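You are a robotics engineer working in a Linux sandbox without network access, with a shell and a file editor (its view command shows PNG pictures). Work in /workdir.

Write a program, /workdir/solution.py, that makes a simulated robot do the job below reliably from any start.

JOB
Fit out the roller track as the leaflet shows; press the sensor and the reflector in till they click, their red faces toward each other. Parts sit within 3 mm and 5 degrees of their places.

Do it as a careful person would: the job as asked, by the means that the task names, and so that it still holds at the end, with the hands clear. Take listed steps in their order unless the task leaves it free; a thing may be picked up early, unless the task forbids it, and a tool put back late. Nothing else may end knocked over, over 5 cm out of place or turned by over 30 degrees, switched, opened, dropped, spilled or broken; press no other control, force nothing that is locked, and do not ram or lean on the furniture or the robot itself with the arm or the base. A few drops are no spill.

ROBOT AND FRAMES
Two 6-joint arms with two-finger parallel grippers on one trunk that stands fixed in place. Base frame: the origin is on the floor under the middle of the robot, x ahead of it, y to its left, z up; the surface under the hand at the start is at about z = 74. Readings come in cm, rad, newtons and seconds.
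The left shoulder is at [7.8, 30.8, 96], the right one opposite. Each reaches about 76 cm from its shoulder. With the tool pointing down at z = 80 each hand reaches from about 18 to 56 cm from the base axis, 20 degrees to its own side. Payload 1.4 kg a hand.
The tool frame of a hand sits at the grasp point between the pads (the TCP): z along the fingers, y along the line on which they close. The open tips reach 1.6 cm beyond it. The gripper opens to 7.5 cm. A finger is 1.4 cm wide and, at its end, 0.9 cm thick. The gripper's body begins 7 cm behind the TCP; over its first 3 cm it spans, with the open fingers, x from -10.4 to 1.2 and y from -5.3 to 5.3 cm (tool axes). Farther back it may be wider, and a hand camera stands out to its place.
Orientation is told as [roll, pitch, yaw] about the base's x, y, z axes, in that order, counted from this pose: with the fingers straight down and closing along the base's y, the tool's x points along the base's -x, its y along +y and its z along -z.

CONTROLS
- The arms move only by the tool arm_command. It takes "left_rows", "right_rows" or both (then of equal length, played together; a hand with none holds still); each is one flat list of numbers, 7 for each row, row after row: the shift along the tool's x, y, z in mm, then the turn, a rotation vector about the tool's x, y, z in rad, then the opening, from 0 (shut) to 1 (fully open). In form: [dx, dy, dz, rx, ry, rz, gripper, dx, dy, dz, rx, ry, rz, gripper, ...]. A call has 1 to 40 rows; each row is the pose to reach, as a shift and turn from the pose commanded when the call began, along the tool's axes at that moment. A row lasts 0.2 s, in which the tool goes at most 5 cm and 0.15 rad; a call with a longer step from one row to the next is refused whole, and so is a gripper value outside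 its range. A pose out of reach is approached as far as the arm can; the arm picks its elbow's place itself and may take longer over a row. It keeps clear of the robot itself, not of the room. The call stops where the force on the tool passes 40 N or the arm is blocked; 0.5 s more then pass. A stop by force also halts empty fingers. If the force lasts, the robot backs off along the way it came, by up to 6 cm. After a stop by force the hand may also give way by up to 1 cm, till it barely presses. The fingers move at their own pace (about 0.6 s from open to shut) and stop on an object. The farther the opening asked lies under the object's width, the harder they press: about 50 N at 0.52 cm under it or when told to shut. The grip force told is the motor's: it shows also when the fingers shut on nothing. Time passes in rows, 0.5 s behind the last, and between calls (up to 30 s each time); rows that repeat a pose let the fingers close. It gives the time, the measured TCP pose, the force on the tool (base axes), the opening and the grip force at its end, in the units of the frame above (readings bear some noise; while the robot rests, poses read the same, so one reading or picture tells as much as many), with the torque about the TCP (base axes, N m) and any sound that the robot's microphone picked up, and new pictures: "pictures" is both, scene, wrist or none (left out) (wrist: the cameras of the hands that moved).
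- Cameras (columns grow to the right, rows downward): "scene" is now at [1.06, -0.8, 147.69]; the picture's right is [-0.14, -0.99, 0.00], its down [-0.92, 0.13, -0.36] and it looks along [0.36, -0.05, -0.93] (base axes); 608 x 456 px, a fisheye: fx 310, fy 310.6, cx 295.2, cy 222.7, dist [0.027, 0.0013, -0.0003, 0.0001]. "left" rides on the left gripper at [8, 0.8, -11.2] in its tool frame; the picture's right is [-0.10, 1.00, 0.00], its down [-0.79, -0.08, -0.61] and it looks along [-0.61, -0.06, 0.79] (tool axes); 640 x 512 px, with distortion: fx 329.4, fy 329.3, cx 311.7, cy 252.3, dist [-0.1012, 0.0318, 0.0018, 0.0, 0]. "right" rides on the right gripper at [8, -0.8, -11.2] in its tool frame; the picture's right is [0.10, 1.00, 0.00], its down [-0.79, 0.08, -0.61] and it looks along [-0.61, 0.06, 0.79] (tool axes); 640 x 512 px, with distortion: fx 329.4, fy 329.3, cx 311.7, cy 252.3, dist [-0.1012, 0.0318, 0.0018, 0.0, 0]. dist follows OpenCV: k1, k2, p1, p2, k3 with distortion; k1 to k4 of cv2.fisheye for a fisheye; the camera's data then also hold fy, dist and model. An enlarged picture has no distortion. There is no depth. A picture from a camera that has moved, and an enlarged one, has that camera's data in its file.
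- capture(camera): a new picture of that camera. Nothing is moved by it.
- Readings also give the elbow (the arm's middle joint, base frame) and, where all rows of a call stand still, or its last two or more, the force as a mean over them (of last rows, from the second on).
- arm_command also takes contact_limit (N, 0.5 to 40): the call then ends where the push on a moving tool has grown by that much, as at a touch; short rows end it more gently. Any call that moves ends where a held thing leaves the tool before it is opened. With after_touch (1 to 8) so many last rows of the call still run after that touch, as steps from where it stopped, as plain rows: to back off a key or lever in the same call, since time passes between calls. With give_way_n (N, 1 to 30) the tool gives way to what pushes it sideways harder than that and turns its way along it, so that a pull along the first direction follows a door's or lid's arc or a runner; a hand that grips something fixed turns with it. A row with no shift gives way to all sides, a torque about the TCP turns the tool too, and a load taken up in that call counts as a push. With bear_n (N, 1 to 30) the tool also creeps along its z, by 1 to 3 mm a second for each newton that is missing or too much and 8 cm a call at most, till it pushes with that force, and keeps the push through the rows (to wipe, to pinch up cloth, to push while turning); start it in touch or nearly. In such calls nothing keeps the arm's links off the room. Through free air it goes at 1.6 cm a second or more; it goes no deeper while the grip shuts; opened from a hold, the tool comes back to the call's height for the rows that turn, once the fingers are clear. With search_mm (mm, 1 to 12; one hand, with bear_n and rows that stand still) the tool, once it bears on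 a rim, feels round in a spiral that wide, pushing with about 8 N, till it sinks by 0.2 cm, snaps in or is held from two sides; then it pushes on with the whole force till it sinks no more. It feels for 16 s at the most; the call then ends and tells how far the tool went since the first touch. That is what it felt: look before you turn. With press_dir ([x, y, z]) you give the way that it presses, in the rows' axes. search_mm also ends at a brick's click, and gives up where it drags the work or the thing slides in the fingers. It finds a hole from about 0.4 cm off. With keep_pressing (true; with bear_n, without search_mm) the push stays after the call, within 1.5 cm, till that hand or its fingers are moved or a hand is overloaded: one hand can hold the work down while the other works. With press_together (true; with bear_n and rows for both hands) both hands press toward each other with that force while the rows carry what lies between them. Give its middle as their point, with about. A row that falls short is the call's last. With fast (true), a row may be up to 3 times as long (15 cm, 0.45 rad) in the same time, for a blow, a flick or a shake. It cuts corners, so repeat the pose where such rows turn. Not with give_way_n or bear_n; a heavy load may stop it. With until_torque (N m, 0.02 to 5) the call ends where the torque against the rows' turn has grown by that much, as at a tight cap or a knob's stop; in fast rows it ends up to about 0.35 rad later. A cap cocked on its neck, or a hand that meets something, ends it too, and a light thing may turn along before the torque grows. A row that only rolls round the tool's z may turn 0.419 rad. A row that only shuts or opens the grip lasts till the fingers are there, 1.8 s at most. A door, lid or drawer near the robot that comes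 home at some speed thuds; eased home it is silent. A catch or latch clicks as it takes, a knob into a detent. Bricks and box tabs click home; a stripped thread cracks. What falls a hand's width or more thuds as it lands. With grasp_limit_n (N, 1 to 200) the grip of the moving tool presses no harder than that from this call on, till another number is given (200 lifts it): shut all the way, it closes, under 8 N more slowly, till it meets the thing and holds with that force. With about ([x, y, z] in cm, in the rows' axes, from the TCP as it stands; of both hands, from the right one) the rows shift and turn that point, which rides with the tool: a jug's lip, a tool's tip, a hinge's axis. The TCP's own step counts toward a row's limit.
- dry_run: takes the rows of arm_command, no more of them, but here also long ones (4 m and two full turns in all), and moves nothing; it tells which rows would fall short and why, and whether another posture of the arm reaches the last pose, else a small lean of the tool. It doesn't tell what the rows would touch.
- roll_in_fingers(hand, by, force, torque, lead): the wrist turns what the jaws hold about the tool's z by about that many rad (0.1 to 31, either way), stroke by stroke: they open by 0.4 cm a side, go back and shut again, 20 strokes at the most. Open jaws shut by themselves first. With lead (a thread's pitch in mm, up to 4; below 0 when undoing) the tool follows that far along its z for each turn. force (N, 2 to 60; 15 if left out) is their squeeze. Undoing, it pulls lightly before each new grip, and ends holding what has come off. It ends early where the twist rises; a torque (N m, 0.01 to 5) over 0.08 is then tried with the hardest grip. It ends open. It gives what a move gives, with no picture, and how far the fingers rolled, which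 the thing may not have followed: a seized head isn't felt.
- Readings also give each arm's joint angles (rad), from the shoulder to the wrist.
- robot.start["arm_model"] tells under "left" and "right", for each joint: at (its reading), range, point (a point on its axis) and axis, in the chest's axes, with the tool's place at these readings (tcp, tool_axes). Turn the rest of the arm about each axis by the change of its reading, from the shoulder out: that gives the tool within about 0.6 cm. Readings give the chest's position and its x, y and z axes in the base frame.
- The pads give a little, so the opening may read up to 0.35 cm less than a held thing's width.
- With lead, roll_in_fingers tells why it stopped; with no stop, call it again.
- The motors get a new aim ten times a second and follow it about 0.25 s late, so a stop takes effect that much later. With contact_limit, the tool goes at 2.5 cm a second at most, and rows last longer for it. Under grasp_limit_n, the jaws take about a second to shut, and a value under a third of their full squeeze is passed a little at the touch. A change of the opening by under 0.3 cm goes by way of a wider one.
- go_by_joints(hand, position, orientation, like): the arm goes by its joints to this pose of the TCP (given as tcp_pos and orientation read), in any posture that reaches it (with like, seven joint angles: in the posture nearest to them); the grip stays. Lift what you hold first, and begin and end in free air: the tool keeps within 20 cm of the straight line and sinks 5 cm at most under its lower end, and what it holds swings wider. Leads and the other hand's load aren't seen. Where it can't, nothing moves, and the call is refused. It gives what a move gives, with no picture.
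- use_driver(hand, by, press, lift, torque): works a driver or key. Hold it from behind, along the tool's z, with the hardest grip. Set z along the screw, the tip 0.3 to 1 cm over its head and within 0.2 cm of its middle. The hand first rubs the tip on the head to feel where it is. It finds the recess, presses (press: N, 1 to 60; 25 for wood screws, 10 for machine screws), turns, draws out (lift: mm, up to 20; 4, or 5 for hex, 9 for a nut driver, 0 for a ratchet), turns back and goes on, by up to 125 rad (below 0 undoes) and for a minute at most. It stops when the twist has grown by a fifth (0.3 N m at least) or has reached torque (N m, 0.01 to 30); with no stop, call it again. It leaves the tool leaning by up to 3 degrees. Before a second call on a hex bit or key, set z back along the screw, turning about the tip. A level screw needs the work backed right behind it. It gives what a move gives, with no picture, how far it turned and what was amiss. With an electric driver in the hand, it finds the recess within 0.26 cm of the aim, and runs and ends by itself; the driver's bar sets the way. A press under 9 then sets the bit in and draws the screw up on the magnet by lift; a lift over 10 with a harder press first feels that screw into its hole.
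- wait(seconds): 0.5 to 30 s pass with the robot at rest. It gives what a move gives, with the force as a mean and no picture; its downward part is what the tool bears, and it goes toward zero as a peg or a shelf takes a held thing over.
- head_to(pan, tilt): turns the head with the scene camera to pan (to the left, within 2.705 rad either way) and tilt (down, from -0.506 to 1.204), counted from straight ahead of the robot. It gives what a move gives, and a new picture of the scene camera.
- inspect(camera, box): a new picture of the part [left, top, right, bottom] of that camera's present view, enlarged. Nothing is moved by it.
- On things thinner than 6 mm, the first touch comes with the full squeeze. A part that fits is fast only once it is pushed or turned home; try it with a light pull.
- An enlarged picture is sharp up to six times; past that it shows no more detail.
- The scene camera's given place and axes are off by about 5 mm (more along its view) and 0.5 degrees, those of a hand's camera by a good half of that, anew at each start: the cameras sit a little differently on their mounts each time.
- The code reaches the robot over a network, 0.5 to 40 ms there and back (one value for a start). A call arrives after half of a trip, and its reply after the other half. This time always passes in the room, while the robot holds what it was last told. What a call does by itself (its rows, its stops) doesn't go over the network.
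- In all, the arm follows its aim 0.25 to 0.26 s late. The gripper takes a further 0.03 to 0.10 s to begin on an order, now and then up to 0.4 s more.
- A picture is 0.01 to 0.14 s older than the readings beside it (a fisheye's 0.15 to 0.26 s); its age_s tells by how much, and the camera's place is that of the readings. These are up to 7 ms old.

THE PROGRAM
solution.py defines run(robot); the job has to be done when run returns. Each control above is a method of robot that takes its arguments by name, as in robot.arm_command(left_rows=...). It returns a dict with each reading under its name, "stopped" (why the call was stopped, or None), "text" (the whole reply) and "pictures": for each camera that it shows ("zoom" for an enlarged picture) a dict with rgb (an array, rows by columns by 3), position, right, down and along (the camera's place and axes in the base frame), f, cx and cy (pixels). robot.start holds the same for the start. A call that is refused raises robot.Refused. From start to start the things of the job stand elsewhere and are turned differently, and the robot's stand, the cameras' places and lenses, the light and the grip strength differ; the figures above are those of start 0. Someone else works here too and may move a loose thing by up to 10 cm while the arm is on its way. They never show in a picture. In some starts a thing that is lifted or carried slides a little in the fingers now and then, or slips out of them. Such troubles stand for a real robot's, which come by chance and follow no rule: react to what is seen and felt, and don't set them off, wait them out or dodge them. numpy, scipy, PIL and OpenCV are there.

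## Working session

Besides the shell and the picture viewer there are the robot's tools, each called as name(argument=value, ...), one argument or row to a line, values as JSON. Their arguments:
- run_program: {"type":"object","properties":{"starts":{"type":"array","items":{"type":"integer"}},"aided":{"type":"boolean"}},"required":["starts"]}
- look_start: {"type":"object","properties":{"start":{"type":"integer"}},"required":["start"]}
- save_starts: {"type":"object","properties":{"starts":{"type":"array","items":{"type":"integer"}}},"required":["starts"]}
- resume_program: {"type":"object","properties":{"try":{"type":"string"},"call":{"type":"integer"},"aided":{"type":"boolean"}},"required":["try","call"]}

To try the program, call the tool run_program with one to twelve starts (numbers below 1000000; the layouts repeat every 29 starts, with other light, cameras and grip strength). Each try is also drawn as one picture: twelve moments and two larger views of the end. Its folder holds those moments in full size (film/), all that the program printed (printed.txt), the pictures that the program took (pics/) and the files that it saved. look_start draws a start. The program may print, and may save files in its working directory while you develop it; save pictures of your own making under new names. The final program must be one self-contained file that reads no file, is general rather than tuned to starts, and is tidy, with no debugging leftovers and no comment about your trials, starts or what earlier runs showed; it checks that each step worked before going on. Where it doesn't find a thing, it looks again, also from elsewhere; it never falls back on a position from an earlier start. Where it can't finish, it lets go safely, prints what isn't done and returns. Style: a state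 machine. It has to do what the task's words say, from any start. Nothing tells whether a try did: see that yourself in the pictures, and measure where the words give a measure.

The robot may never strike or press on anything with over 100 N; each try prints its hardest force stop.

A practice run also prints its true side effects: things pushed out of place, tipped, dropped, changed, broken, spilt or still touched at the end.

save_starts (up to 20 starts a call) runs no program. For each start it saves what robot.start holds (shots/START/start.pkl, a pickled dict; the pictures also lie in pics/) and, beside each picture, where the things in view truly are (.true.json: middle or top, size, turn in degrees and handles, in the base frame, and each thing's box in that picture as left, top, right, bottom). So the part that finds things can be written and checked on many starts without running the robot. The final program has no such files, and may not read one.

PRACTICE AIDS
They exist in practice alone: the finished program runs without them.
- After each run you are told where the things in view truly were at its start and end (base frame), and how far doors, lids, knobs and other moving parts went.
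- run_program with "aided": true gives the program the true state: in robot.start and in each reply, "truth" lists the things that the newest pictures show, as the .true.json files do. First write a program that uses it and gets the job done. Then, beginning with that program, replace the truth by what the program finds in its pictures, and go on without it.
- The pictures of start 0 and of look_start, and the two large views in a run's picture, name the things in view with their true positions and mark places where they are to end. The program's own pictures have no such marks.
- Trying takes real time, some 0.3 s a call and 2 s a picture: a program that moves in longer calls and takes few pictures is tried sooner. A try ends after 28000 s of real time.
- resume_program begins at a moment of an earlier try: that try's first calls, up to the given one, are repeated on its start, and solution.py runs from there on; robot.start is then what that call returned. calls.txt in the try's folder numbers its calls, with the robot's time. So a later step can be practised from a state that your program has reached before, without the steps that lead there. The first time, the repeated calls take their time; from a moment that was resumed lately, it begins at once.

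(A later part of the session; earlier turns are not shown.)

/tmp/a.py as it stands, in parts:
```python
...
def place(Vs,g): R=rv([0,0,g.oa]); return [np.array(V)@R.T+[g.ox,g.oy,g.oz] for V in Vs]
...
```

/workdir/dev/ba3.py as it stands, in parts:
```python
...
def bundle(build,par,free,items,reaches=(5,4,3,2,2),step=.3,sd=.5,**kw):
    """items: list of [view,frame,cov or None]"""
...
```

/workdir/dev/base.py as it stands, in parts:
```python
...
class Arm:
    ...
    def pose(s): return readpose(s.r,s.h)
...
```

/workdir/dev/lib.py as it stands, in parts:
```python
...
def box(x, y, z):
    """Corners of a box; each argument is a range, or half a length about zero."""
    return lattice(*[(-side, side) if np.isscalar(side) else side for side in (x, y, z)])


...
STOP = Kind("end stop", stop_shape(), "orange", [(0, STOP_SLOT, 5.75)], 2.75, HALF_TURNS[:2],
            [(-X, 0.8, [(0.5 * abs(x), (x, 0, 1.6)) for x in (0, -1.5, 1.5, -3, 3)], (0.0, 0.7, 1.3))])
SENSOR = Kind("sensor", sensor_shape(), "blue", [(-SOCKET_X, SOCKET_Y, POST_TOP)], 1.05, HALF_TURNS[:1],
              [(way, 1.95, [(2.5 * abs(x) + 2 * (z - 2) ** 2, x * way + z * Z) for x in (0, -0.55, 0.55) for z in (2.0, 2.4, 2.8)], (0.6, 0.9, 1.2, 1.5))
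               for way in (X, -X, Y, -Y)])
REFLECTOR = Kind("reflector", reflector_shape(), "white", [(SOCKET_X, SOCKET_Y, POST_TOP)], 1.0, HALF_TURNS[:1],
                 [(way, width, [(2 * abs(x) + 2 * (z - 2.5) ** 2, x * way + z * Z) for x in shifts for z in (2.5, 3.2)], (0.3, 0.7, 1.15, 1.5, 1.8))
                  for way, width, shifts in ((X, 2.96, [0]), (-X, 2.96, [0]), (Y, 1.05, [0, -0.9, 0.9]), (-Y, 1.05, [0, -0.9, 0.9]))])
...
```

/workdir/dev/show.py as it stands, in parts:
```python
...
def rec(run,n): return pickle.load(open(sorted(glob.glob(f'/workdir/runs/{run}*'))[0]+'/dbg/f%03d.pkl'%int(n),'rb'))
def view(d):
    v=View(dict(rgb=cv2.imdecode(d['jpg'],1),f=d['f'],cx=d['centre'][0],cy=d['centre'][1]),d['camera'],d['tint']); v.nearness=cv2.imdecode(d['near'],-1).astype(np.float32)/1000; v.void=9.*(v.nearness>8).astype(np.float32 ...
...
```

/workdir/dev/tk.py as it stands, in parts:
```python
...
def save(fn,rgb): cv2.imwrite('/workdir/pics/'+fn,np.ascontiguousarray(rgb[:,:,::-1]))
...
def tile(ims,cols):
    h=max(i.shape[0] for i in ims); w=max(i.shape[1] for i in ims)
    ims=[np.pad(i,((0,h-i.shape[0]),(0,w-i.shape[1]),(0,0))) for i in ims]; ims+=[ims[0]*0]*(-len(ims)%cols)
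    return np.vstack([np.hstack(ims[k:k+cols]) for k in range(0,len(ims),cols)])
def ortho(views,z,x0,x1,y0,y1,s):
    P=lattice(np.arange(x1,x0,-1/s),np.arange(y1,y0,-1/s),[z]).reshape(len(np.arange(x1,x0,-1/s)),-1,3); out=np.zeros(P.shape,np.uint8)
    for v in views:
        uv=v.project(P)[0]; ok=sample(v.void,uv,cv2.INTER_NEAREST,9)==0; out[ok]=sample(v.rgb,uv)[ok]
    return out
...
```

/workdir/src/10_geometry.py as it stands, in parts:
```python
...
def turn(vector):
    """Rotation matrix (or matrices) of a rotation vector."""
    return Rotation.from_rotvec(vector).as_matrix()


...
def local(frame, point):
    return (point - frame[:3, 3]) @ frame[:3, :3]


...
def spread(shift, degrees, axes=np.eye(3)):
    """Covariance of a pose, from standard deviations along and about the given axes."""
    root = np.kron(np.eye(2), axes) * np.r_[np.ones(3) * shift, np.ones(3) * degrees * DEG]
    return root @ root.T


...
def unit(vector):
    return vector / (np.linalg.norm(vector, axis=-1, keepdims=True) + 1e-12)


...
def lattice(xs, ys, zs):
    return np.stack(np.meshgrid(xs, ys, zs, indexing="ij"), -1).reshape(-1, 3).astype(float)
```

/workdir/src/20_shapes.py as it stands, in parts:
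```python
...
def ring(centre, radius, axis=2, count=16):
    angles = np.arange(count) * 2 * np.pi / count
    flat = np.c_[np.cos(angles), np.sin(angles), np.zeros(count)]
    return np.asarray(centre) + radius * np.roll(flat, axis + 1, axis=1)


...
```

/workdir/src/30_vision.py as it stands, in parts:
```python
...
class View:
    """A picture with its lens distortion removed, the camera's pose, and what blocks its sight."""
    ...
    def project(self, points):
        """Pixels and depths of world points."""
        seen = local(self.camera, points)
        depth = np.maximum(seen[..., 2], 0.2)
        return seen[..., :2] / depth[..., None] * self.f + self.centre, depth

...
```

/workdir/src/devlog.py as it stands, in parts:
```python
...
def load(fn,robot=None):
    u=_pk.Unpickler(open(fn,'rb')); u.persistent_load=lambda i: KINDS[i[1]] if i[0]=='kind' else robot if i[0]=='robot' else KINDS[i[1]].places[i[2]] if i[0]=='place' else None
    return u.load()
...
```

```bash
cd /workdir
cd dev; cat > x1.py <<'E'
from tk import *
ims=[]
for n in map(int,sys.argv[2:]):
    d=rec(sys.argv[1],n) if 0 else pickle.load(open('/workdir/runs/%s/dbg/f%03d.pkl'%(sys.argv[1],n),'rb'))
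    v=View(dict(rgb=cv2.imdecode(d['jpg'],1),f=d['f'],cx=d['centre'][0],cy=d['centre'][1]),d['camera'],d['tint'])
    c=v.project(np.array([[7.4,-10.7,6.2]]))[0][0]; lo=(c-[32,40]).astype(int); k=7
    im=cv2.resize(v.rgb[lo[1]:lo[1]+80,lo[0]:lo[0]+64],None,fx=k,fy=k,interpolation=cv2.INTER_CUBIC)
    im=(255*(im/255.)**.6).astype(np.uint8)
    def poly(P,col):
        for u,w in (v.project(P)[0]-lo+.5)*k-.5: cv2.circle(im,(int(u*16),int(w*16)),28,col,-1,cv2.LINE_AA,4)
    poly(box(.28,.955,(6.2,6.2))+(7.4,-10.7,0),(0,255,0)); poly(box(1.1,1.39,(6.2,6.2))+(7.4,-10.7,0),(0,255,255))
    poly(place(d['pose'],box(.25,.87,(-1,-1))),(255,0,255)); poly(place(d['pose'],box(.51,1.495,(0,0))),(255,128,0))
    print(n,np.round(unit(v.eye-(7.4,-10.7,6.2)),2),np.linalg.norm(v.eye-(7.4,-10.7,6.2)))
    ims.append(im)
save('show.png',tile(ims,len(ims)))
E
python x1.py 021_start1 245 247 249
```

```text
245 [ 0.04 -0.79  0.61] 16.637944688593333
247 [ 0.05 -0.83  0.56] 15.97908517870945
249 [ 0.05 -0.78  0.63] 17.17136670739653
```

View /workdir/pics/show.png

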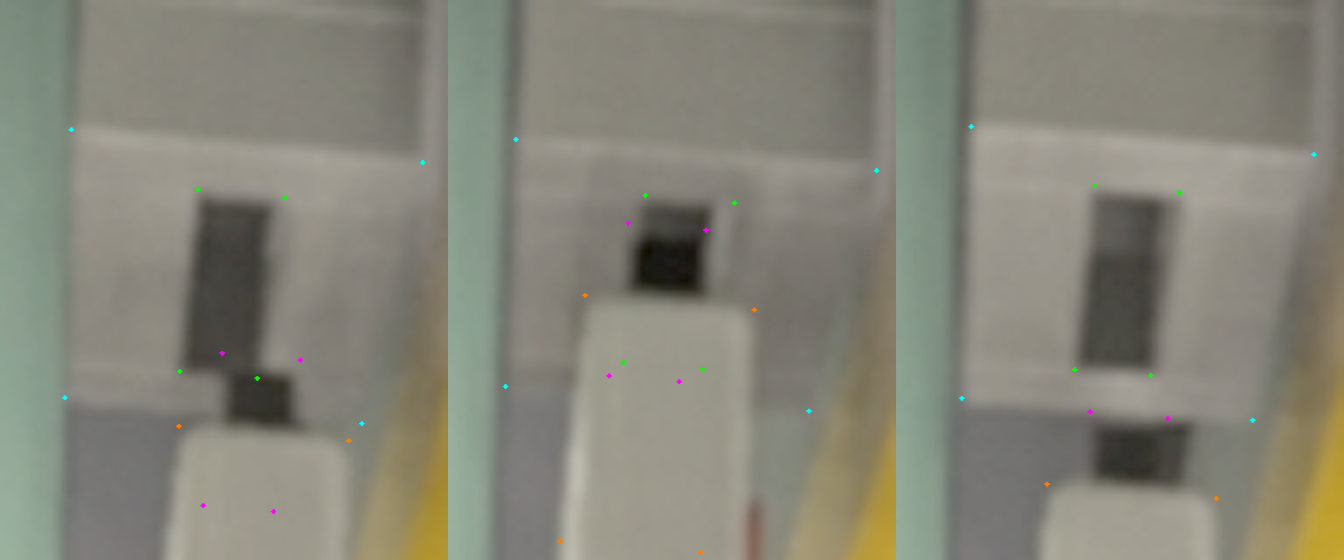

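```bash
cd /workdir/dev; cat tk.py | head -40; cat > x2.py <<'E'
from tk import *
for s in range(15):
    b=load('bench%d.pkl'%s)
    parts=b.parts if hasattr(b,'parts') else b
    try:
        print(s,' | '.join('%s %s yaw %.0f'%(p.kind.name[:4],np.round(p.pose[:3,3],1),np.degrees(np.arctan2(p.pose[1,0],p.pose[0,0]))) for p in parts if p.kind in (STOP,SENSOR,REFLECTOR)))
    except Exception as e: print(s,type(b),e)
E
python x2.py; sed -n 1,40p plan_test.py
```

```text
import os; os.environ["OMP_NUM_THREADS"]=os.environ["OPENBLAS_NUM_THREADS"]="1"
import sys; sys.path.insert(0,'/workdir/dev')
from lib import *
cv2.setNumThreads(1)
import pickle,glob,time
np.set_printoptions(precision=2,suppress=True,linewidth=170)
def save(fn,rgb): cv2.imwrite('/workdir/pics/'+fn,np.ascontiguousarray(rgb[:,:,::-1]))
def data(s): return pickle.load(open(sorted(glob.glob(f'/workdir/runs/01[23]_start{s}/D.pkl'))[-1],'rb'))
def tile(ims,cols):
    h=max(i.shape[0] for i in ims); w=max(i.shape[1] for i in ims)
    ims=[np.pad(i,((0,h-i.shape[0]),(0,w-i.shape[1]),(0,0))) for i in ims]; ims+=[ims[0]*0]*(-len(ims)%cols)
    return np.vstack([np.hstack(ims[k:k+cols]) for k in range(0,len(ims),cols)])
def ortho(views,z,x0,x1,y0,y1,s):
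    P=lattice(np.arange(x1,x0,-1/s),np.arange(y1,y0,-1/s),[z]).reshape(len(np.arange(x1,x0,-1/s)),-1,3); out=np.zeros(P.shape,np.uint8)
    for v in views:
        uv=v.project(P)[0]; ok=sample(v.void,uv,cv2.INTER_NEAREST,9)==0; out[ok]=sample(v.rgb,uv)[ok]
    return out
def draw(im,v,sh,fr,col=(255,0,255),s=1):
    i=sh.edges_seen(local(fr,v.eye)); P=place(fr,sh.points[i]); P=P[v.shows(P)]
    for u,w in (v.project(P)[0]+.5)*s-.5: cv2.circle(im,(int(u*16),int(w*16)),10,col,-1,cv2.LINE_AA,4)
    return im
0 <class 'tuple'> 'numpy.ndarray' object has no attribute 'kind'
1 <class 'tuple'> 'numpy.ndarray' object has no attribute 'kind'
2 <class 'tuple'> 'numpy.ndarray' object has no attribute 'kind'
3 <class 'tuple'> 'numpy.ndarray' object has no attribute 'kind'
4 <class 'tuple'> 'numpy.ndarray' object has no attribute 'kind'
5 <class 'tuple'> 'numpy.ndarray' object has no attribute 'kind'
6 <class 'tuple'> 'numpy.ndarray' object has no attribute 'kind'
7 <class 'tuple'> 'numpy.ndarray' object has no attribute 'kind'
8 <class 'tuple'> 'numpy.ndarray' object has no attribute 'kind'
9 <class 'tuple'> 'numpy.ndarray' object has no attribute 'kind'
10 <class 'tuple'> 'numpy.ndarray' object has no attribute 'kind'
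11 <class 'tuple'> 'numpy.ndarray' object has no attribute 'kind'
12 <class 'tuple'> 'numpy.ndarray' object has no attribute 'kind'
13 <class 'tuple'> 'numpy.ndarray' object has no attribute 'kind'
14 <class 'tuple'> 'numpy.ndarray' object has no attribute 'kind'
from tk import *
import lib
class R: pass
def scene(s):
    leaf,parts,c=load(f'/workdir/dev/bench{s}.pkl'); r=R(); r.start=data(s)['start']; arms=[Arm(r,h) for h in('left','right')]
    for a in arms: a.base=pose(-np.r_[c[:2],74])
    B=Bench(leaf); B.parts=[Part(p.kind,p.pose,p.merit) for p in parts if p.merit>.29]
    for p in B.parts: B.rest(p,np.r_[1-c[0],-c[1],73])
    return B,arms
def go(B,arm,tool,part,L,what):
    j,room=arm.solve(tool)
    if room<=0: return False
    load_=place(arm.held,part.kind.cloud[::3]) if part else np.zeros((0,3))
    legs=plan_route(arm,j,B.relief(*[part]*(part is not None)),load_)
    if legs is not None: arm.aim=arm.joints=j
    return legs is not None
def routes(B,arms,m,L):
    arm=m.arm
    for o in arms:
        if o is not arm and abs(o.aim-o.PARKED).max()>.2:
            if plan_route(o,o.PARKED,B.relief(),np.zeros((0,3))) is None: L.append('  NO PARK')
            o.aim=o.joints=o.PARKED
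    arm.held=None; arm.opening=m.width+2*m.gap; arm.reply=dict(arm.reply); arm.reply[arm.side+'_width']=arm.opening
    if not any(go(B,arm,m.over_source(h),None,L,'a') for h in (7,5,3.5)): L.append('  NO APPROACH'); LOG.move(m)
    arm.held=inverse(m.grip); arm.opening=0; arm.reply[arm.side+'_width']=m.width; arm.aim=arm.joints=arm.solve(raised(m.over_source(0),2.0))[0]
    e=m.part.kind.entry if m.seat is not None else .5
    if not any(go(B,arm,raised(m.target@m.grip,e+h),m.part,L,'c') for h in (2,1.2,.5)): L.append('  NO CARRY'); LOG.move(m)
    arm.held=None; arm.opening=m.width+2*m.release_gap; arm.aim=arm.joints=arm.solve(raised(m.target@m.grip,5.))[0]
if __name__=='__main__':
  for s in map(int,sys.argv[1:]):
    B,arms=scene(s); P=Planner(B,arms); t0=time.time(); [setattr(a,'aim',a.PARKED) for a in arms]; L=[]; LOG.w=L.append
    for k in KINDS:
        for tries in range(12):
            if not B.open_places(k) or not B.loose(k): break
            m=P.next_move(k)
            if m is None: L.append('  FAIL %s %s'%(k.name,B.loose(k)[0].middle)); B.parts.remove(B.loose(k)[0]); continue
            if m.cost>6.5 or m.seat is None or m.part.seat is not None: LOG.move(m)
            routes(B,arms,m,L)
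            m.part.pose=m.part.kind.settled(m.target); m.part.seat=m.seat
    print(s,'%.0fs'%(time.time()-t0)); print('\n'.join(L).replace('  MOVE',''),flush=True)
```

```bash
cd /workdir/dev; cat > x2.py <<'E'
from tk import *
for s in range(15):
    parts=load('bench%d.pkl'%s)[1]
    print(s,' | '.join('%s %s yaw %.0f'%(p.kind.name[:4],np.round(p.pose[:3,3],1),np.degrees(np.arctan2(p.pose[1,0],p.pose[0,0]))) for p in sorted(parts,key=lambda p:p.kind.name) if p.kind in (STOP,SENSOR,REFLECTOR)))
# best wrist views of the holder
from show import view
best=[]
for f in glob.glob('/workdir/runs/02[01]*/dbg/f*.pkl'):
    d=pickle.load(open(f,'rb'))
    if d['name']!='locate': continue
    P=local(d['camera'],np.array([-1.4,-38.5,1.8]))
    if P[2]>0 and abs(P[0]/P[2])<.6 and -.6<P[1]/P[2]<.15: best.append((P[2],f))
best.sort(); print(best[:8]); ims=[]
for _,f in best[:6:1]:
    v=view(pickle.load(open(f,'rb'))); ims.append(ortho([v],1.8,-6.5,3.5,-41,-36,40).transpose(1,0,2))
save('show.png',tile(ims,3))
E
python x2.py
```

```text
0 end  [  9.9 -38.6   3.5] yaw -0 | refl [  9.2 -21.7   1. ] yaw -121 | sens [ -1.5 -23.3   1. ] yaw -41
1 end  [ 10.2 -38.6   3.5] yaw -0 | refl [ -1.  -14.7   1.8] yaw 120 | sens [  6.3 -20.8   1. ] yaw -4
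2 end  [ 10.1 -38.6   3.5] yaw -0 | refl [ -0.2 -34.4   1. ] yaw 60 | sens [ -5.9 -46.7   1. ] yaw 148
3 end  [ 10.1 -38.6   3.5] yaw -0 | refl [ -6.4 -43.9   1. ] yaw 12 | sens [ 18.2 -44.2   0.9] yaw 18
4 end  [ 10.  -38.6   3.5] yaw -0 | refl [ 11.3 -12.8   1. ] yaw -9 | sens [ 21.  -41.7   0.9] yaw -110
5 end  [ 10.  -38.6   3.5] yaw -0 | refl [ -0.4 -45.5   1. ] yaw -54 | sens [ 2.1 -9.3  1.7] yaw 11
6 end  [ 10.  -38.6   3.5] yaw -0 | refl [ -8.6 -27.3   0.9] yaw -157 | sens [-11.4 -41.    1. ] yaw 123
7 end  [ 10.1 -38.6   3.5] yaw 180 | refl [-11.6 -40.2   0.9] yaw -44 | sens [-10.2 -12.    1. ] yaw -44
8 end  [ 10.  -38.6   3.5] yaw -0 | sens [ -6.  -30.5   0.9] yaw -78
9 end  [ 10.1 -38.5   3.5] yaw -0 | refl [  9.5 -29.4   1. ] yaw -80 | sens [  2.7 -15.1   1.8] yaw 51
10 end  [ 10.  -38.6   3.5] yaw -0 | refl [  2.8 -20.7   0.9] yaw -73 | sens [-12.3 -32.9   0.9] yaw 175
11 end  [ 10.  -38.6   3.5] yaw -0 | refl [ 10.4 -44.9   0.9] yaw -19 | sens [ 10.2 -20.6   1. ] yaw -156
12 end  [ 10.  -38.5   3.5] yaw -0 | refl [ -7.6 -31.2   1. ] yaw 22 | sens [ 21.1 -38.6   1. ] yaw 142
13 end  [ 10.  -38.5   3.5] yaw -0 | refl [  2.1 -45.    1. ] yaw 2 | sens [-10.7 -44.5   1. ] yaw 65
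14 end  [ 10.1 -38.6   3.5] yaw 180 | refl [ 22.1 -41.9   1. ] yaw -73 | sens [-10.8 -22.7   0.9] yaw 85
[(np.float64(15.80097433353465), '/workdir/runs/020_start4/dbg/f121.pkl'), (np.float64(19.46442891533124), '/workdir/runs/020_start4/dbg/f117.pkl'), (np.float64(21.343865048138568), '/workdir/runs/021_start10/dbg/f159.pkl'), (np.float64(21.6749732602326), '/workdir/runs/021_start10/dbg/f155.pkl'), (np.float64(22.185198376198077), '/workdir/runs/021_start1/dbg/f170.pkl'), (np.float64(24.32484026802991), '/workdir/runs/021_start10/dbg/f153.pkl'), (np.float64(24.750116445943625), '/workdir/runs/021_start10/dbg/f157.pkl'), (np.float64(26.045998890387505), '/workdir/runs/021_start8/dbg/f153.pkl')]
```

View /workdir/pics/show.png

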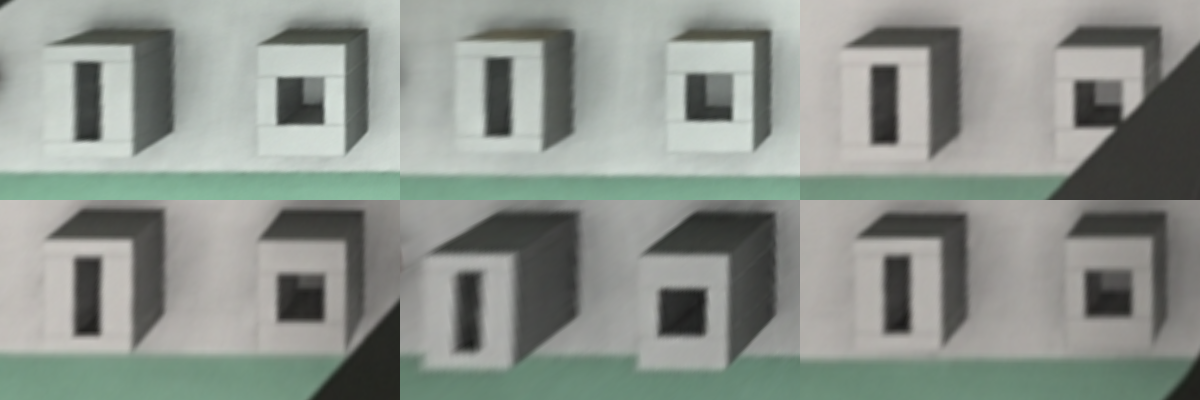

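```bash
cd /workdir/dev; cat > x3.py <<'E'
from tk import *
from show import view,rec
ims=[]
for a in sys.argv[1:]:
    run,n=a.split(':'); d=rec(run,n); v=view(d); sen='sensor' in d['name']; T=box(.48,.48,(-1,0)) if sen else box(.25,.87,(-1,0)); B=box(.985,.96,(0,0)) if sen else box(.51,1.495,(0,0))
    c=v.project(place(d['pose'],np.array([[0,0,-.3]])))[0][0]; lo=(c-[40,30]).astype(int); k=6
    im=cv2.resize(v.rgb[lo[1]:lo[1]+60,lo[0]:lo[0]+80],None,fx=k,fy=k,interpolation=cv2.INTER_CUBIC)
    im=(255*(im/255.)**.6).astype(np.uint8)
    def poly(P,col):
        for u,w in (v.project(P)[0]-lo+.5)*k-.5: cv2.circle(im,(int(u*16),int(w*16)),28,col,-1,cv2.LINE_AA,4)
    poly(place(d['pose'],T[T[:,2]<-.5]),(255,0,255)); poly(place(d['pose'],B),(255,128,0))
    cv2.putText(im,a+' '+str(np.round(unit(local(d['pose'],v.eye)),2)),(3,12),0,.45,(255,255,0)); ims.append(im)
save('show.png',tile(ims,3))
E
grep -h "part reflector\|held reflector" ../runs/021_start5/log.txt ../runs/020_start4/log.txt ../runs/021_start10/log.txt | cut -c1-100; python x3.py 021_start1:241 021_start1:34 021_start1:27 021_start10:172 021_start10:174 021_start1:231
```

```text
  f170 part reflector e0.00 p0.00 s0.00 at[-0.40 -45.44 1.00][-0.0 -0.0 -53.4] sd[0.400 0.400 0.060]
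  f192 part reflector e0.79 p0.84 s1.00 at[-0.38 -45.44 1.01][-0.2 -0.0 -52.7] sd[0.024 0.024 0.052]
  f194 part reflector e0.84 p0.83 s1.00 at[-0.43 -45.45 1.03][-0.1 0.1 -52.9] sd[0.023 0.024 0.044]
  f196 held reflector e0.79 p0.75 s0.75 at[7.35 -10.90 9.76][0.2 -1.3 -0.3] sd[0.047 0.015 0.062]
  f198 held reflector e0.76 p0.77 s0.77 at[7.48 -10.77 8.12][-0.1 -0.3 -0.1] sd[0.045 0.016 0.062]
  f200 part reflector e0.73 p0.80 s0.91 at[7.46 -10.71 6.23][-0.1 -0.1 0.0] sd[0.033 0.019 0.057]
  f182 part reflector e0.57 p0.55 s0.61 at[11.30 -12.72 1.01][0.6 -2.2 172.2] sd[0.130 0.062 0.132]
  f214 part reflector e0.50 p0.57 s0.47 at[11.22 -12.59 1.01][-0.0 -1.4 172.0] sd[0.127 0.043 0.140]
  f237 part reflector e0.54 p0.56 s0.64 at[11.24 -12.71 0.99][0.4 -1.7 172.0] sd[0.139 0.059 0.130]
  f239 part reflector e0.49 p0.86 s0.77 at[11.33 -12.76 0.98][0.6 -0.0 -7.7] sd[0.071 0.032 0.095]
  f241 part reflector e0.41 p0.78 s0.62 at[11.21 -12.65 1.01][0.2 0.3 -7.8] sd[0.095 0.035 0.090]
  f246 part reflector e0.59 p0.56 s0.65 at[11.37 -12.66 0.96][-0.6 -2.8 171.8] sd[0.225 0.068 0.246]
  f248 part reflector e0.55 p0.86 s0.78 at[11.73 -12.72 0.93][1.5 -5.7 -7.2] sd[0.092 0.043 0.129]
  f250 part reflector e0.65 p0.88 s0.80 at[11.78 -12.72 0.78][1.5 -4.6 -6.9] sd[0.078 0.042 0.115]
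  f252 part reflector e0.56 p0.79 s0.73 at[11.71 -12.85 1.04][-0.6 -6.2 -7.8] sd[0.076 0.036 0.091]
  f254 held reflector e0.58 p0.82 s0.82 at[7.20 -10.90 9.38][-0.3 5.1 -0.8] sd[0.050 0.016 0.055]
  f256 held reflector e0.59 p0.80 s0.81 at[7.32 -10.81 8.04][-0.2 1.6 -0.0] sd[0.054 0.016 0.052]
  f258 held reflector e0.55 p0.60 s0.81 at[7.63 -10.67 6.22][-0.1 -0.9 -0.4] sd[0.057 0.022 0.053]
  f260 part reflector e0.61 p0.86 s0.90 at[7.87 -10.63 6.18][1.5 -5.0 1.0] sd[0.065 0.028 0.085]
  f116 part reflector e0.62 p0.73 s1.00 at[2.78 -20.58 0.97][-0.1 0.2 -70.1] sd[0.033 0.036 0.046]
  f130 part reflector e0.66 p0.74 s0.87 at[2.75 -20.68 0.99][-0.2 -0.4 -73.4] sd[0.084 0.025 0.056]
  f170 part reflector e0.70 p0.79 s1.00 at[2.69 -20.68 0.99][-0.2 -0.1 -72.0] sd[0.022 0.033 0.052]
  f172 part reflector e0.67 p0.76 s0.99 at[2.72 -20.66 0.96][-0.4 -0.2 -71.7] sd[0.019 0.033 0.043]
  f174 held reflector e0.70 p0.77 s0.86 at[7.34 -10.90 9.48][-0.1 -1.3 -0.6] sd[0.048 0.014 0.054]
  f176 held reflector e0.73 p0.75 s0.86 at[7.38 -10.64 7.86][-0.1 -0.3 0.2] sd[0.044 0.014 0.051]
  f178 held reflector e0.71 p0.76 s0.86 at[7.57 -10.49 7.13][0.4 -0.7 0.1] sd[0.046 0.015 0.053]
  f180 held reflector e0.75 p0.76 s0.86 at[7.32 -10.55 8.91][-0.1 0.3 0.2] sd[0.043 0.014 0.052]
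  f182 held reflector e0.74 p0.75 s0.86 at[7.37 -10.73 8.20][-0.1 -0.0 -0.1] sd[0.044 0.014 0.051]
  f184 part reflector e0.63 p0.79 s0.90 at[7.47 -10.69 6.20][0.0 -0.3 0.0] sd[0.036 0.019 0.052]
```

View /workdir/pics/show.png

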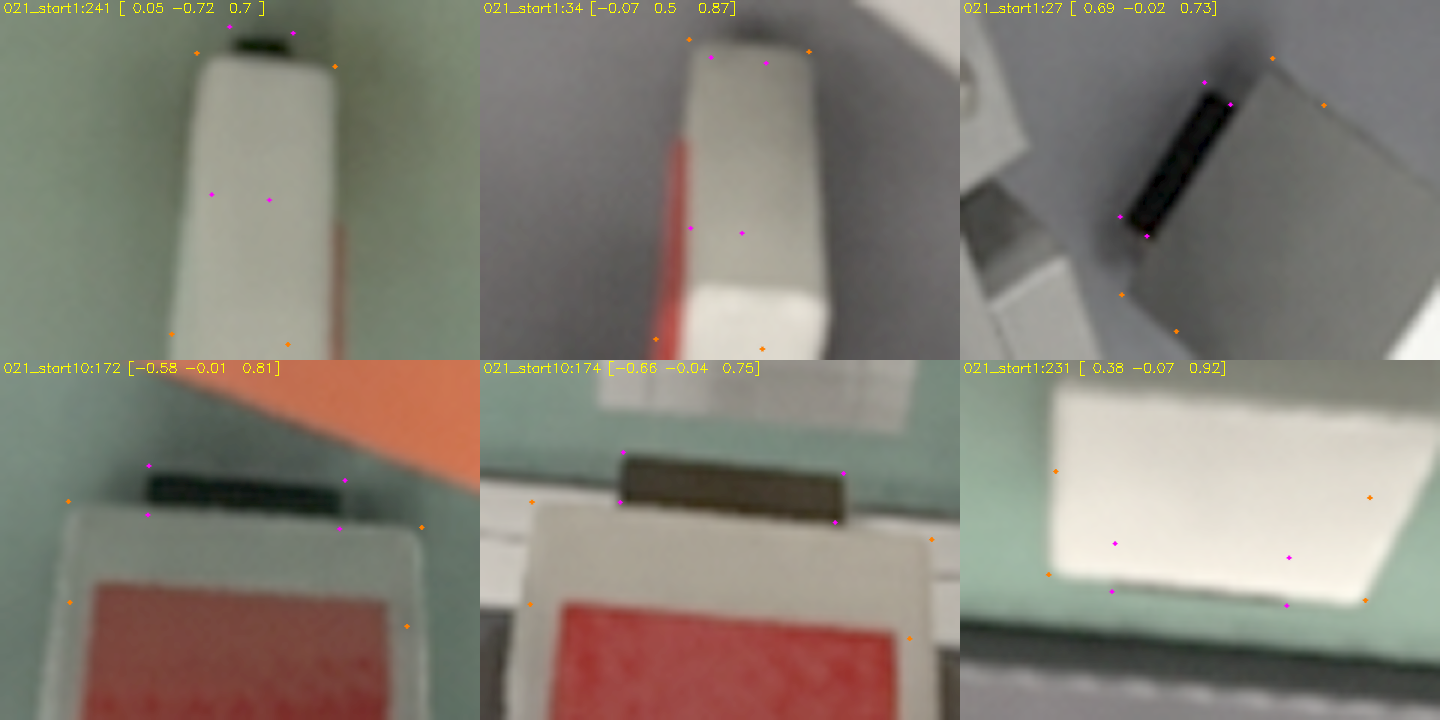

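```bash
cd /workdir; cat dev/ba3.py; sed -n '1,/^def track_solids/p' src/20_shapes.py; sed -n '/^def roller_shape/,/^def sensor_shape/p' src/20_shapes.py; ls -t dev/*.py | head -20
```

```text
# parametric shape fit with the new library: builder(params)->list of corner arrays
from tk import *
def coupled(V0,P):
    # express each point as an affine mix of its solid's edge end points
    out=[];off=0;E=[]
    for V in V0:
        H=ConvexHull(V); pl=H.equations[:,:3]
        for f,t in enumerate(H.simplices):
            for c,o in enumerate(H.neighbors[f]):
                if o>f and pl[f]@pl[o]<.9999: E.append(np.delete(t,c)+off)
        off+=len(V)
    E=np.array(E);A=np.vstack(V0);a,b=A[E[:,0]],A[E[:,1]];d=b-a
    res=[]
    for p in P:
        t=np.clip(((p-a)*d).sum(1)/(d*d).sum(1),0,1); k=np.linalg.norm(a+t[:,None]*d-p,axis=1).argmin(); res.append((E[k,0],E[k,1],t[k]))
    r=np.array(res); return r[:,0].astype(int),r[:,1].astype(int),r[:,2:]
def bundle(build,par,free,items,reaches=(5,4,3,2,2),step=.3,sd=.5,**kw):
    """items: list of [view,frame,cov or None]"""
    p0=dict(par);par=dict(par)
    for R in reaches:
        V=[np.asarray(v,float) for v in build(par)]; sh=Shape([Solid(v,smooth=k in kw.get('smooth',())) for k,v in enumerate(V)],step); ia,ib,t=coupled(V,sh.points); A=np.vstack(V); dP=[]
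        for k in free:
            q=dict(par);q[k]+=1e-3; B=(np.vstack(build(q))-A)/1e-3; dP.append(B[ia]*(1-t)+B[ib]*t)
        dP=np.array(dP); n=len(free); Hs=np.eye(n)/sd**2; g=np.array([p0[k]-par[k] for k in free])/sd**2; ms=[]
        for it in items:
            v,fr,cov=it[:3]
            if cov is not None:
                if len(it)==3: it.append(fr)
                fr=it[1]=fit(v,sh,fr,cov,(R,R),it[3]).pose
            i=sh.edges_seen(local(fr,v.eye)); i=i[v.shows(place(fr,sh.points[i]))]
            if len(i)<8: continue
            P=place(fr,sh.points[i]); uv,nn=v.edge_normals(P,sh.directions[i]@fr[:3,:3].T); m,c=v.edges_near(uv,nn,R); dep=v.project(P)[1]
            w=sh.weights[i]*c*c/(c*c+25)/(1+(m/(.25*R))**2); pull=np.c_[nn*v.f,-((uv-v.centre)*nn).sum(1)]@v.camera[:3,:3].T/dep[:,None]
            J=np.einsum('kij,ij->ik',dP[:,i],pull@fr[:3,:3]); Hs+=J.T@(w[:,None]*J); g+=J.T@(w*m); ms.append(np.abs(m[c>3]))
            if cov is not None:
                K=np.c_[pull,np.cross(P-fr[:3,3],pull)]; Pi=np.linalg.inv(cov); Hk=np.linalg.inv(K.T@(w[:,None]*K)+Pi); C=J.T@(w[:,None]*K)
                Hs-=C@Hk@C.T; g-=C@Hk@(K.T@(w*m)+Pi@gap(it[3],fr))
        d=np.linalg.solve(Hs,g)
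        for k,x in zip(free,d): par[k]+=x
    print('med',np.median(np.concatenate(ms)).round(3),' '.join('%s=%.3f(%.3f)'%(k,par[k],s) for k,s in zip(free,np.sqrt(np.diag(np.linalg.inv(Hs))))))
    return par,sh
# ------------------------------------------------------------------------------------ shapes


class Solid:
    """A convex body with a paint. Of a smooth one, only the outline shows."""

    def __init__(self, *corners, paint=None, smooth=False):
        self.corners, self.paint, self.smooth = np.vstack(corners).astype(float), paint, smooth
        self.hull, self.centre = ConvexHull(self.corners), self.corners.mean(0)
        self.radius = np.linalg.norm(self.corners - self.centre, axis=1).max()
        distinct = np.unique(np.round(self.hull.equations, 5), axis=0, return_index=True)[1]
        self.normals, self.offsets = self.hull.equations[distinct, :3], self.hull.equations[distinct, 3]

    def holds(self, points):
        return (points @ self.normals.T + self.offsets).max(-1) < 0

    def hides(self, eye, points):
        """Which of the points lie behind this body, seen from the eye."""
        start = self.normals @ eye + self.offsets + 0.03
        end = points @ self.normals.T + self.offsets + 0.03
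        cross = start / np.where(np.abs(start - end) < 1e-9, 1e-9, start - end)
        enters = np.where((start > 0) & (end <= 0), cross, 0).max(1)
        leaves = np.where((start <= 0) & (end > 0), cross, 1).min(1)
        return (enters < leaves) & ~((start > 0) & (end > 0)).any(1)

    def edge_samples(self, step):
        """Rows of point, direction, the two faces' normals, weight and sharpness, along all edges."""
        rows, planes = [], self.hull.equations[:, :3]
        for face, triangle in enumerate(self.hull.simplices):
            for corner, other in enumerate(self.hull.neighbors[face]):
                if other > face and planes[face] @ planes[other] < 0.9999:
                    a, b = self.corners[np.delete(triangle, corner)]
                    length = np.linalg.norm(b - a)
                    count = max(1, round(length / step))
                    sharp = planes[face] @ planes[other] < 0.85 and not self.smooth
                    rest = np.r_[(b - a) / length, planes[face], planes[other], min(1, length / step), sharp]
                    rows += [np.r_[a + (b - a) * (k + 0.5) / count, rest] for k in range(count)]
        return np.array(rows)

    def face_samples(self, step):
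        """Rows of point and normal, spread evenly over the faces."""
        triangles = self.corners[self.hull.simplices]
        sides = triangles[:, 1:] - triangles[:, :1]
        areas = np.cumsum(np.linalg.norm(np.cross(sides[:, 0], sides[:, 1]), axis=1)) / 2
        count = int(areas[-1] / step**2) + 24
        face = np.searchsorted(areas, (np.arange(count) + 0.5) / count * areas[-1])
        mix = np.outer(np.arange(count) + 0.5, [0.754878, 0.569840]) % 1
        mix = np.where(mix.sum(1, keepdims=True) > 1, 1 - mix, mix)
        points = triangles[face, 0] + (mix[:, :, None] * sides[face]).sum(1)
        return np.c_[points, self.hull.equations[face, :3]]


class Shape:
    """A union of solids, with samples of its edges and of its painted faces.

    Edges along the axes in `emphasis` count for more, where they are short but needed.
    """

    def __init__(self, solids, step=0.3, emphasis=(0, 0, 0)):
        self.solids, self.step = solids, step
        self.corners = np.vstack([solid.corners for solid in solids])
        edges, faces, paints = [], [np.zeros((0, 6))], []
        for solid in solids:
            rows = solid.edge_samples(step)
            point, left, right = rows[:, :3], rows[:, 6:9], rows[:, 9:12]
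            a, b, c = (self.holds(point + 0.02 * way, solid) for way in (left - right, right - left, left + right))
            edges.append(rows[(~a & ~b & ~c) | ((a ^ b) & c)])
            if solid.paint:
                rows = solid.face_samples(1.5 * step)
                faces.append(rows[~self.holds(rows[:, :3] + 0.03 * rows[:, 3:], solid)])
                paints += [solid.paint] * len(faces[-1])
        edges, faces = np.vstack(edges), np.vstack(faces)
        self.points, self.directions, self.lefts, self.rights = (edges[:, k:k + 3] for k in (0, 3, 6, 9))
        self.weights, self.creases = edges[:, 12] * (1 + np.abs(self.directions) @ emphasis), edges[:, 13] > 0
        self.spots, self.spot_normals, self.paints = faces[:, :3], faces[:, 3:], np.array(paints)

    def holds(self, points, but=None):
        inside = np.zeros(len(points), bool)
        for solid in self.solids:
            if solid is not but:
                inside |= solid.holds(points)
        return inside

    def unhidden(self, eye, points, picked):
        index = np.nonzero(picked)[0]
        sights = unit(points[index] - eye)
        for solid in self.solids:
            toward = solid.centre - eye
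            near = np.nonzero(toward @ toward - (sights @ toward) ** 2 < solid.radius**2)[0]
            if len(near):
                hidden = near[solid.hides(eye, points[index[near]])]
                index, sights = np.delete(index, hidden), np.delete(sights, hidden, 0)
        return index

    def edges_seen(self, eye):
        sight = unit(eye - self.points)
        a, b = (self.lefts * sight).sum(1), (self.rights * sight).sum(1)
        return self.unhidden(eye, self.points, ((a > 0) ^ (b > 0)) | ((a > 0.15) & (b > 0.15) & self.creases))

    def spots_seen(self, eye):
        return self.unhidden(eye, self.spots, (self.spot_normals * unit(eye - self.spots)).sum(1) > 0.3)


def box(x, y, z):
    """Corners of a box; each argument is a range, or half a length about zero."""
    return lattice(*[(-side, side) if np.isscalar(side) else side for side in (x, y, z)])


def ring(centre, radius, axis=2, count=16):
    angles = np.arange(count) * 2 * np.pi / count
    flat = np.c_[np.cos(angles), np.sin(angles), np.zeros(count)]
    return np.asarray(centre) + radius * np.roll(flat, axis + 1, axis=1)


def rod(profile, paint, z=0.0, count=16):
    """A round body along x, from pairs of x and radius."""
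    return Solid(*[ring((x, 0, z), radius, 0, count) for x, radius in profile], paint=paint, smooth=True)


BENCH_HEIGHT = 74.0
RAIL_TOP = 5.5
NOTCHES = [13.3 - 4 * k for k in range(7)]
STOP_SLOT, SOCKET_Y, SOCKET_X, POST_TOP = -14.3, -10.7, 7.4, 6.2


def track_solids():
def roller_shape(paint):
    solids = [rod([(-4.0, 1.05), (-3.95, 1.1), (3.95, 1.1), (4.0, 1.05)], paint, count=32)]
    for end in (-1, 1):
        solids += [rod([(end * 4.0, 0.935), (end * 4.13, 0.935), (end * 4.18, 0.885)], "black", count=24),
                   rod([(end * 4.18, 0.3), (end * 5.03, 0.3), (end * 5.08, 0.25)], None, count=12)]
    return Shape(solids)


def guide_shape():
    body = Solid(box(0.805, 13.25, 0.9), box(0.36, 13.95, 0.9), paint="yellow")
    holes = [Solid(*[ring((0, y, z), 0.29) for z in (-0.925, 0.925)], paint="dark") for y in (-10, 10)]
    return Shape([body] + holes, emphasis=X)


def stop_shape():
    return Shape([Solid(box(5.1, 0.39, (-3.0, 2.47)), box(4.56, 0.39, (3.05, 3.05)), paint="orange")], emphasis=3 * Y)


def sensor_shape():
dev/x3.py
dev/x2.py
dev/x1.py
dev/lib.py
dev/exp.py
dev/held_stat.py
dev/show.py
dev/go.py
dev/plan_test.py
dev/e.py
dev/tk.py
dev/t.py
dev/ed.py
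dev/t2.py
dev/mkbench.py
dev/exp3.py
dev/exp2.py
dev/ba3.py
dev/survey_test.py
dev/collect.py
```

```bash
cd /workdir/dev; cat > ba5.py <<'E'
from tk import *
from ba3 import bundle
from show import view
import re
def cham(x,y,z,c):
    lo=np.array([x[0],y[0],z[0]]); hi=np.array([x[1],y[1],z[1]]); out=[]
    for k in range(3):
        i=np.full(3,c); i[k]=0; out.append(lattice(*zip(lo+i,hi-i)))
    return np.vstack(out)
def items(name):
    out=[]
    for run in sorted(glob.glob('/workdir/runs/02[01]*')):
        for l in open(run+'/log.txt'):
            m=re.match(r'  f(\d+) (part|held) %s e(\S+) p(\S+) s(\S+)'%name,l)
            if m and float(m[3])>.5 and float(m[5])>.65:
                d=pickle.load(open(run+'/dbg/f%s.pkl'%m[1],'rb')); fr=d['pose']
                if fr[2,2]<.98 or ('start4' in run and 'refl' in name): continue
                if m[2]=='part':
                    if run.endswith('021_start1') and int(m[1]) in(237,239): continue
                    yaw=np.arctan2(fr[1,0],fr[0,0]); z=min((1.0,1.8,6.2),key=lambda z:abs(z-fr[2,3]))
                    if abs(z-fr[2,3])>.15: continue
                    out.append([view(d),pose(np.r_[fr[:2,3],z],turn(Z*yaw)),spread([.3,.3,.3 if z>5 else .05],[.3,.3,3]),m[2],run[-9:]+m[1]])
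                elif not(run.endswith('021_start1') and int(m[1])>250): out.append([view(d),fr,spread(.2,2),m[2],run[-9:]+m[1]])
    return out
def refl(p): return [cham((-p['hx'],p['hx']),(-p['hy'],p['hy']),(p['z0'],p['z1']),p['c']),box((-p['gx'],-.4),p['gy'],(p['g0'],p['g1'])),box(p['tx'],p['ty'],(-1,p['z0']+.05))]
def sens(p): return [cham((-p['hx'],p['hx']),(-p['hy'],p['hy']),(p['z0'],p['z1']),p['c']),box((p['g2'],p['gx']),p['gy'],(p['g0'],p['g1'])),box(p['tx'],p['tx'],(-1,p['z0']+.05)),
   np.vstack([ring((x,0,p['cz']),p['cr'],0) for x in(-p['cx'],-.8)])]
if __name__=='__main__':
  for name,build,par,sm in (('reflector',refl,dict(hx=.51,hy=1.495,z0=-.1,z1=3.83,c=.06,gx=.58,gy=1.18,g0=1.13,g1=3.53,tx=.25,ty=.87),(1,)),
                       ('sensor',sens,dict(hx=.985,hy=.96,z0=-.1,z1=3.29,c=.06,gx=1.05,g2=.41,gy=.7,g0=1,g1=3.41,tx=.48,cz=1.13,cr=.38,cx=1.8),(3,))):
    I=items(name); print(name,len(I),sum(i[3]=='part' for i in I))
    J=[i[:3] for i in I]; p,sh=bundle(build,par,list(par),J,reaches=(4,3,3,2,2,2,2),step=.15,smooth=sm)
    print(' seated z',[round(j[1][2,3],2) for j,i in zip(J,I) if i[3]=='part' and j[1][2,3]>5])
    print(' standing z',[round(j[1][2,3],2) for j,i in zip(J,I) if i[3]=='part' and j[1][2,3]<5])
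E
time python ba5.py
```

```text
reflector 23 12
med 0.219 hx=0.449(0.022) hy=1.427(0.022) z0=0.016(0.026) z1=3.746(0.026) c=-0.061(0.022) gx=0.560(0.006) gy=1.186(0.004) g0=1.081(0.016) g1=3.501(0.102) tx=0.218(0.009) ty=0.871(0.006)
 seated z [np.float64(6.17), np.float64(6.24)]
 standing z [np.float64(1.78), np.float64(1.8), np.float64(1.81), np.float64(0.98), np.float64(0.98), np.float64(0.99), np.float64(1.0), np.float64(0.98), np.float64(1.01), np.float64(1.05)]
sensor 38 18
med 0.4 hx=0.996(0.003) hy=0.992(0.002) z0=-0.064(0.016) z1=3.244(0.015) c=0.012(0.002) gx=1.029(0.005) g2=0.406(0.005) gy=0.678(0.004) g0=1.000(0.500) g1=3.328(0.015) tx=0.467(0.008) cz=1.128(0.018) cr=0.409(0.003) cx=1.789(0.008)
 seated z [np.float64(6.04), np.float64(6.12), np.float64(6.04), np.float64(6.1), np.float64(6.05)]
 standing z [np.float64(0.98), np.float64(1.0), np.float64(0.97), np.float64(0.98), np.float64(0.98), np.float64(0.98), np.float64(0.97), np.float64(0.97), np.float64(0.98), np.float64(0.97), np.float64(1.81), np.float64(0.96), np.float64(0.95)]
real	0m8.525s
user	0m7.399s
sys	0m1.116s
```

```bash
cd /workdir; f=$(ls shots/1/pics/*scene*.true.json shots/1/*scene*.true.json 2>/dev/null | head -1); echo $f; python - <<E
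import json,glob
for f in sorted(glob.glob('/workdir/shots/*/**/*scene*.true.json',recursive=True))[:4]:
    t=json.load(open(f)); t=t if isinstance(t,list) else t.get('things',t)
    for x in t:
        if any(k in str(x) for k in('sensor','reflector')): print(f[14:18],x)
E
for f in runs/021*/log.txt; do awk '/MOVE/{k=$2} /== carry/{getline; for(i=1;i<=NF;i++) if($i~/^w[0-9]/) print k,$i}' $f; done | sort | awk '{a[$1]=a[$1]" "$2} END{for(k in a)print k,a[k]}'; grep -h "part sensor\|held sensor" runs/021_start{10,5,8}/log.txt | cut -c1-100
```

```text
shots/1/pics/000_scene.true.json
/0/p {'name': 'light sensor', 'centre': [38.0, -34.3, 76.1], 'size': [2.0, 2.9, 4.3], 'yaw': -129.0, 'tilt': 0, 'foot_top_z': [74.0, 78.3], 'box': [392, 168, 405, 183]}
/0/p {'name': 'reflector', 'centre': [49.1, -32.8, 76.4], 'size': [3.0, 1.1, 4.9], 'yaw': 150.0, 'tilt': 0, 'foot_top_z': [74.0, 78.9]}
/1/p {'name': 'light sensor', 'centre': [50.6, -12.1, 76.1], 'size': [2.0, 2.9, 4.3], 'yaw': -94.0, 'tilt': 0, 'foot_top_z': [74.0, 78.3], 'box': [309, 287, 317, 300]}
/1/p {'name': 'reflector', 'centre': [43.7, -6.1, 77.2], 'size': [3.0, 1.1, 4.9], 'yaw': 30.0, 'tilt': 0, 'foot_top_z': [74.8, 79.7], 'box': [290, 308, 299, 325]}
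/10/ {'name': 'light sensor', 'centre': [32.8, -34.2, 76.1], 'size': [2.0, 2.9, 4.3], 'yaw': 85.0, 'tilt': 0, 'foot_top_z': [74.0, 78.3], 'box': [401, 354, 414, 367]}
/10/ {'name': 'reflector', 'centre': [47.4, -21.9, 76.4], 'size': [3.0, 1.1, 4.9], 'yaw': -162.0, 'tilt': 0, 'foot_top_z': [74.0, 78.9], 'box': [344, 314, 355, 329]}
/11/ {'name': 'light sensor', 'centre': [55.3, -21.7, 76.1], 'size': [2.0, 2.9, 4.3], 'yaw': 115.0, 'tilt': 0, 'foot_top_z': [74.0, 78.3], 'box': [402, 248, 413, 260]}
/11/ {'name': 'reflector', 'centre': [55.0, -46.0, 76.4], 'size': [3.0, 1.1, 4.9], 'yaw': -110.0, 'tilt': 0, 'foot_top_z': [74.0, 78.9], 'box': [473, 257, 487, 271]}
side  w1.46 w1.47 w1.47 w1.47 w1.47 w1.50 w1.50 w1.52
end  w0.71 w0.71 w0.72 w0.72
reflector  w0.98 w1.01 w2.86 w2.88 w2.89 w2.89
brake  w2.01 w2.01 w2.02 w2.02 w2.03 w2.03 w2.04 w2.06
steel  w1.99 w2.01 w2.03 w2.03 w2.03 w2.03 w2.03 w2.03 w2.03 w2.03 w2.04 w2.04 w2.04 w2.05 w2.05 w2.05 w2.05 w2.05 w2.05 w2.06 w2.06 w2.06 w2.08
sensor  w1.86 w1.89 w1.89 w1.93 w1.98
  f154 part sensor e0.66 p0.92 s1.00 at[-12.32 -32.85 1.00][-0.1 -0.1 175.2] sd[0.024 0.031 0.057]
  f156 part sensor e0.66 p0.92 s1.00 at[-12.35 -32.85 1.01][-0.2 -0.1 175.3] sd[0.023 0.033 0.054]
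  f158 part sensor e0.67 p0.93 s1.00 at[-12.63 -32.83 0.99][-0.0 -0.2 174.9] sd[0.024 0.029 0.058]
  f160 part sensor e0.63 p0.94 s1.00 at[-12.60 -32.83 0.99][-0.0 -0.3 174.9] sd[0.023 0.028 0.056]
  f162 held sensor e0.62 p0.96 s0.82 at[-7.30 -10.36 9.24][-0.8 -0.4 -0.6] sd[0.028 0.033 0.101]
  f164 held sensor e0.68 p0.97 s0.81 at[-7.35 -10.68 7.86][-0.0 -1.1 -0.1] sd[0.024 0.031 0.098]
  f166 held sensor e0.71 p0.96 s0.84 at[-7.29 -10.70 6.20][0.6 -0.5 0.2] sd[0.024 0.029 0.095]
  f168 part sensor e0.77 p0.94 s1.00 at[-7.34 -10.69 6.22][-0.2 -0.3 0.2] sd[0.020 0.024 0.070]
  f037 part sensor e0.75 p0.93 s1.00 at[2.00 -9.32 1.91][0.8 -1.9 12.2] sd[0.091 0.023 0.105]
  f040 part sensor e0.73 p0.89 s1.00 at[1.93 -9.36 1.95][0.3 -3.1 11.0] sd[0.077 0.028 0.067]
  f042 held sensor e0.67 p0.64 s0.78 at[8.65 27.74 4.21][-1.2 -0.3 59.8] sd[0.042 0.059 0.042]
  f044 held sensor e0.68 p0.69 s0.76 at[8.28 28.16 2.37][-0.2 0.9 60.2] sd[0.040 0.059 0.041]
  f046 part sensor e0.74 p0.93 s1.00 at[8.67 28.30 1.50][0.4 -1.6 59.9] sd[0.049 0.066 0.074]
  f052 part sensor e0.00 p0.00 s0.00 at[8.64 28.31 1.60][-0.0 0.0 59.9] sd[0.400 0.400 0.060]
  f130 part sensor e0.63 p0.92 s1.00 at[8.58 28.23 1.56][0.0 0.1 59.9] sd[0.029 0.033 0.044]
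  f182 part sensor e0.72 p0.91 s1.00 at[8.58 28.22 1.59][0.2 0.0 61.0] sd[0.027 0.036 0.057]
  f184 part sensor e0.68 p0.92 s1.00 at[8.58 28.24 1.59][-0.0 -0.1 60.4] sd[0.031 0.036 0.051]
  f186 held sensor e0.69 p0.87 s0.84 at[-7.23 -10.67 9.48][-0.3 -0.8 0.1] sd[0.055 0.024 0.060]
  f188 held sensor e0.67 p0.87 s0.84 at[-7.29 -10.70 8.10][0.2 -0.9 0.1] sd[0.061 0.025 0.064]
  f190 part sensor e0.63 p0.90 s0.99 at[-7.38 -10.68 6.22][-0.1 -0.2 -0.0] sd[0.042 0.019 0.061]
  f111 part sensor e0.63 p0.91 s1.00 at[-6.00 -30.55 0.62][-0.3 0.5 -77.6] sd[0.033 0.030 0.085]
  f154 part sensor e0.69 p0.91 s1.00 at[-6.16 -30.45 0.98][-0.1 -0.1 -79.5] sd[0.026 0.034 0.056]
  f156 part sensor e0.69 p0.92 s1.00 at[-6.21 -30.48 0.97][-0.2 -0.2 -79.7] sd[0.025 0.035 0.054]
  f158 held sensor e0.62 p0.90 s0.87 at[-7.28 -10.74 9.48][0.3 -1.9 -0.3] sd[0.048 0.028 0.071]
  f160 held sensor e0.67 p0.90 s0.87 at[-7.51 -10.65 8.00][-0.3 0.3 0.2] sd[0.050 0.025 0.074]
  f162 held sensor e0.65 p0.90 s0.87 at[-7.53 -10.63 7.12][0.6 0.3 -0.1] sd[0.048 0.023 0.074]
  f164 held sensor e0.66 p0.90 s0.87 at[-7.65 -10.65 8.60][0.5 0.9 -0.1] sd[0.052 0.026 0.074]
  f166 held sensor e0.67 p0.90 s0.87 at[-7.31 -10.74 8.06][-0.3 -0.3 -0.2] sd[0.048 0.024 0.073]
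  f168 part sensor e0.74 p0.89 s1.00 at[-7.36 -10.70 6.21][0.0 -0.1 -0.0] sd[0.035 0.018 0.065]
```

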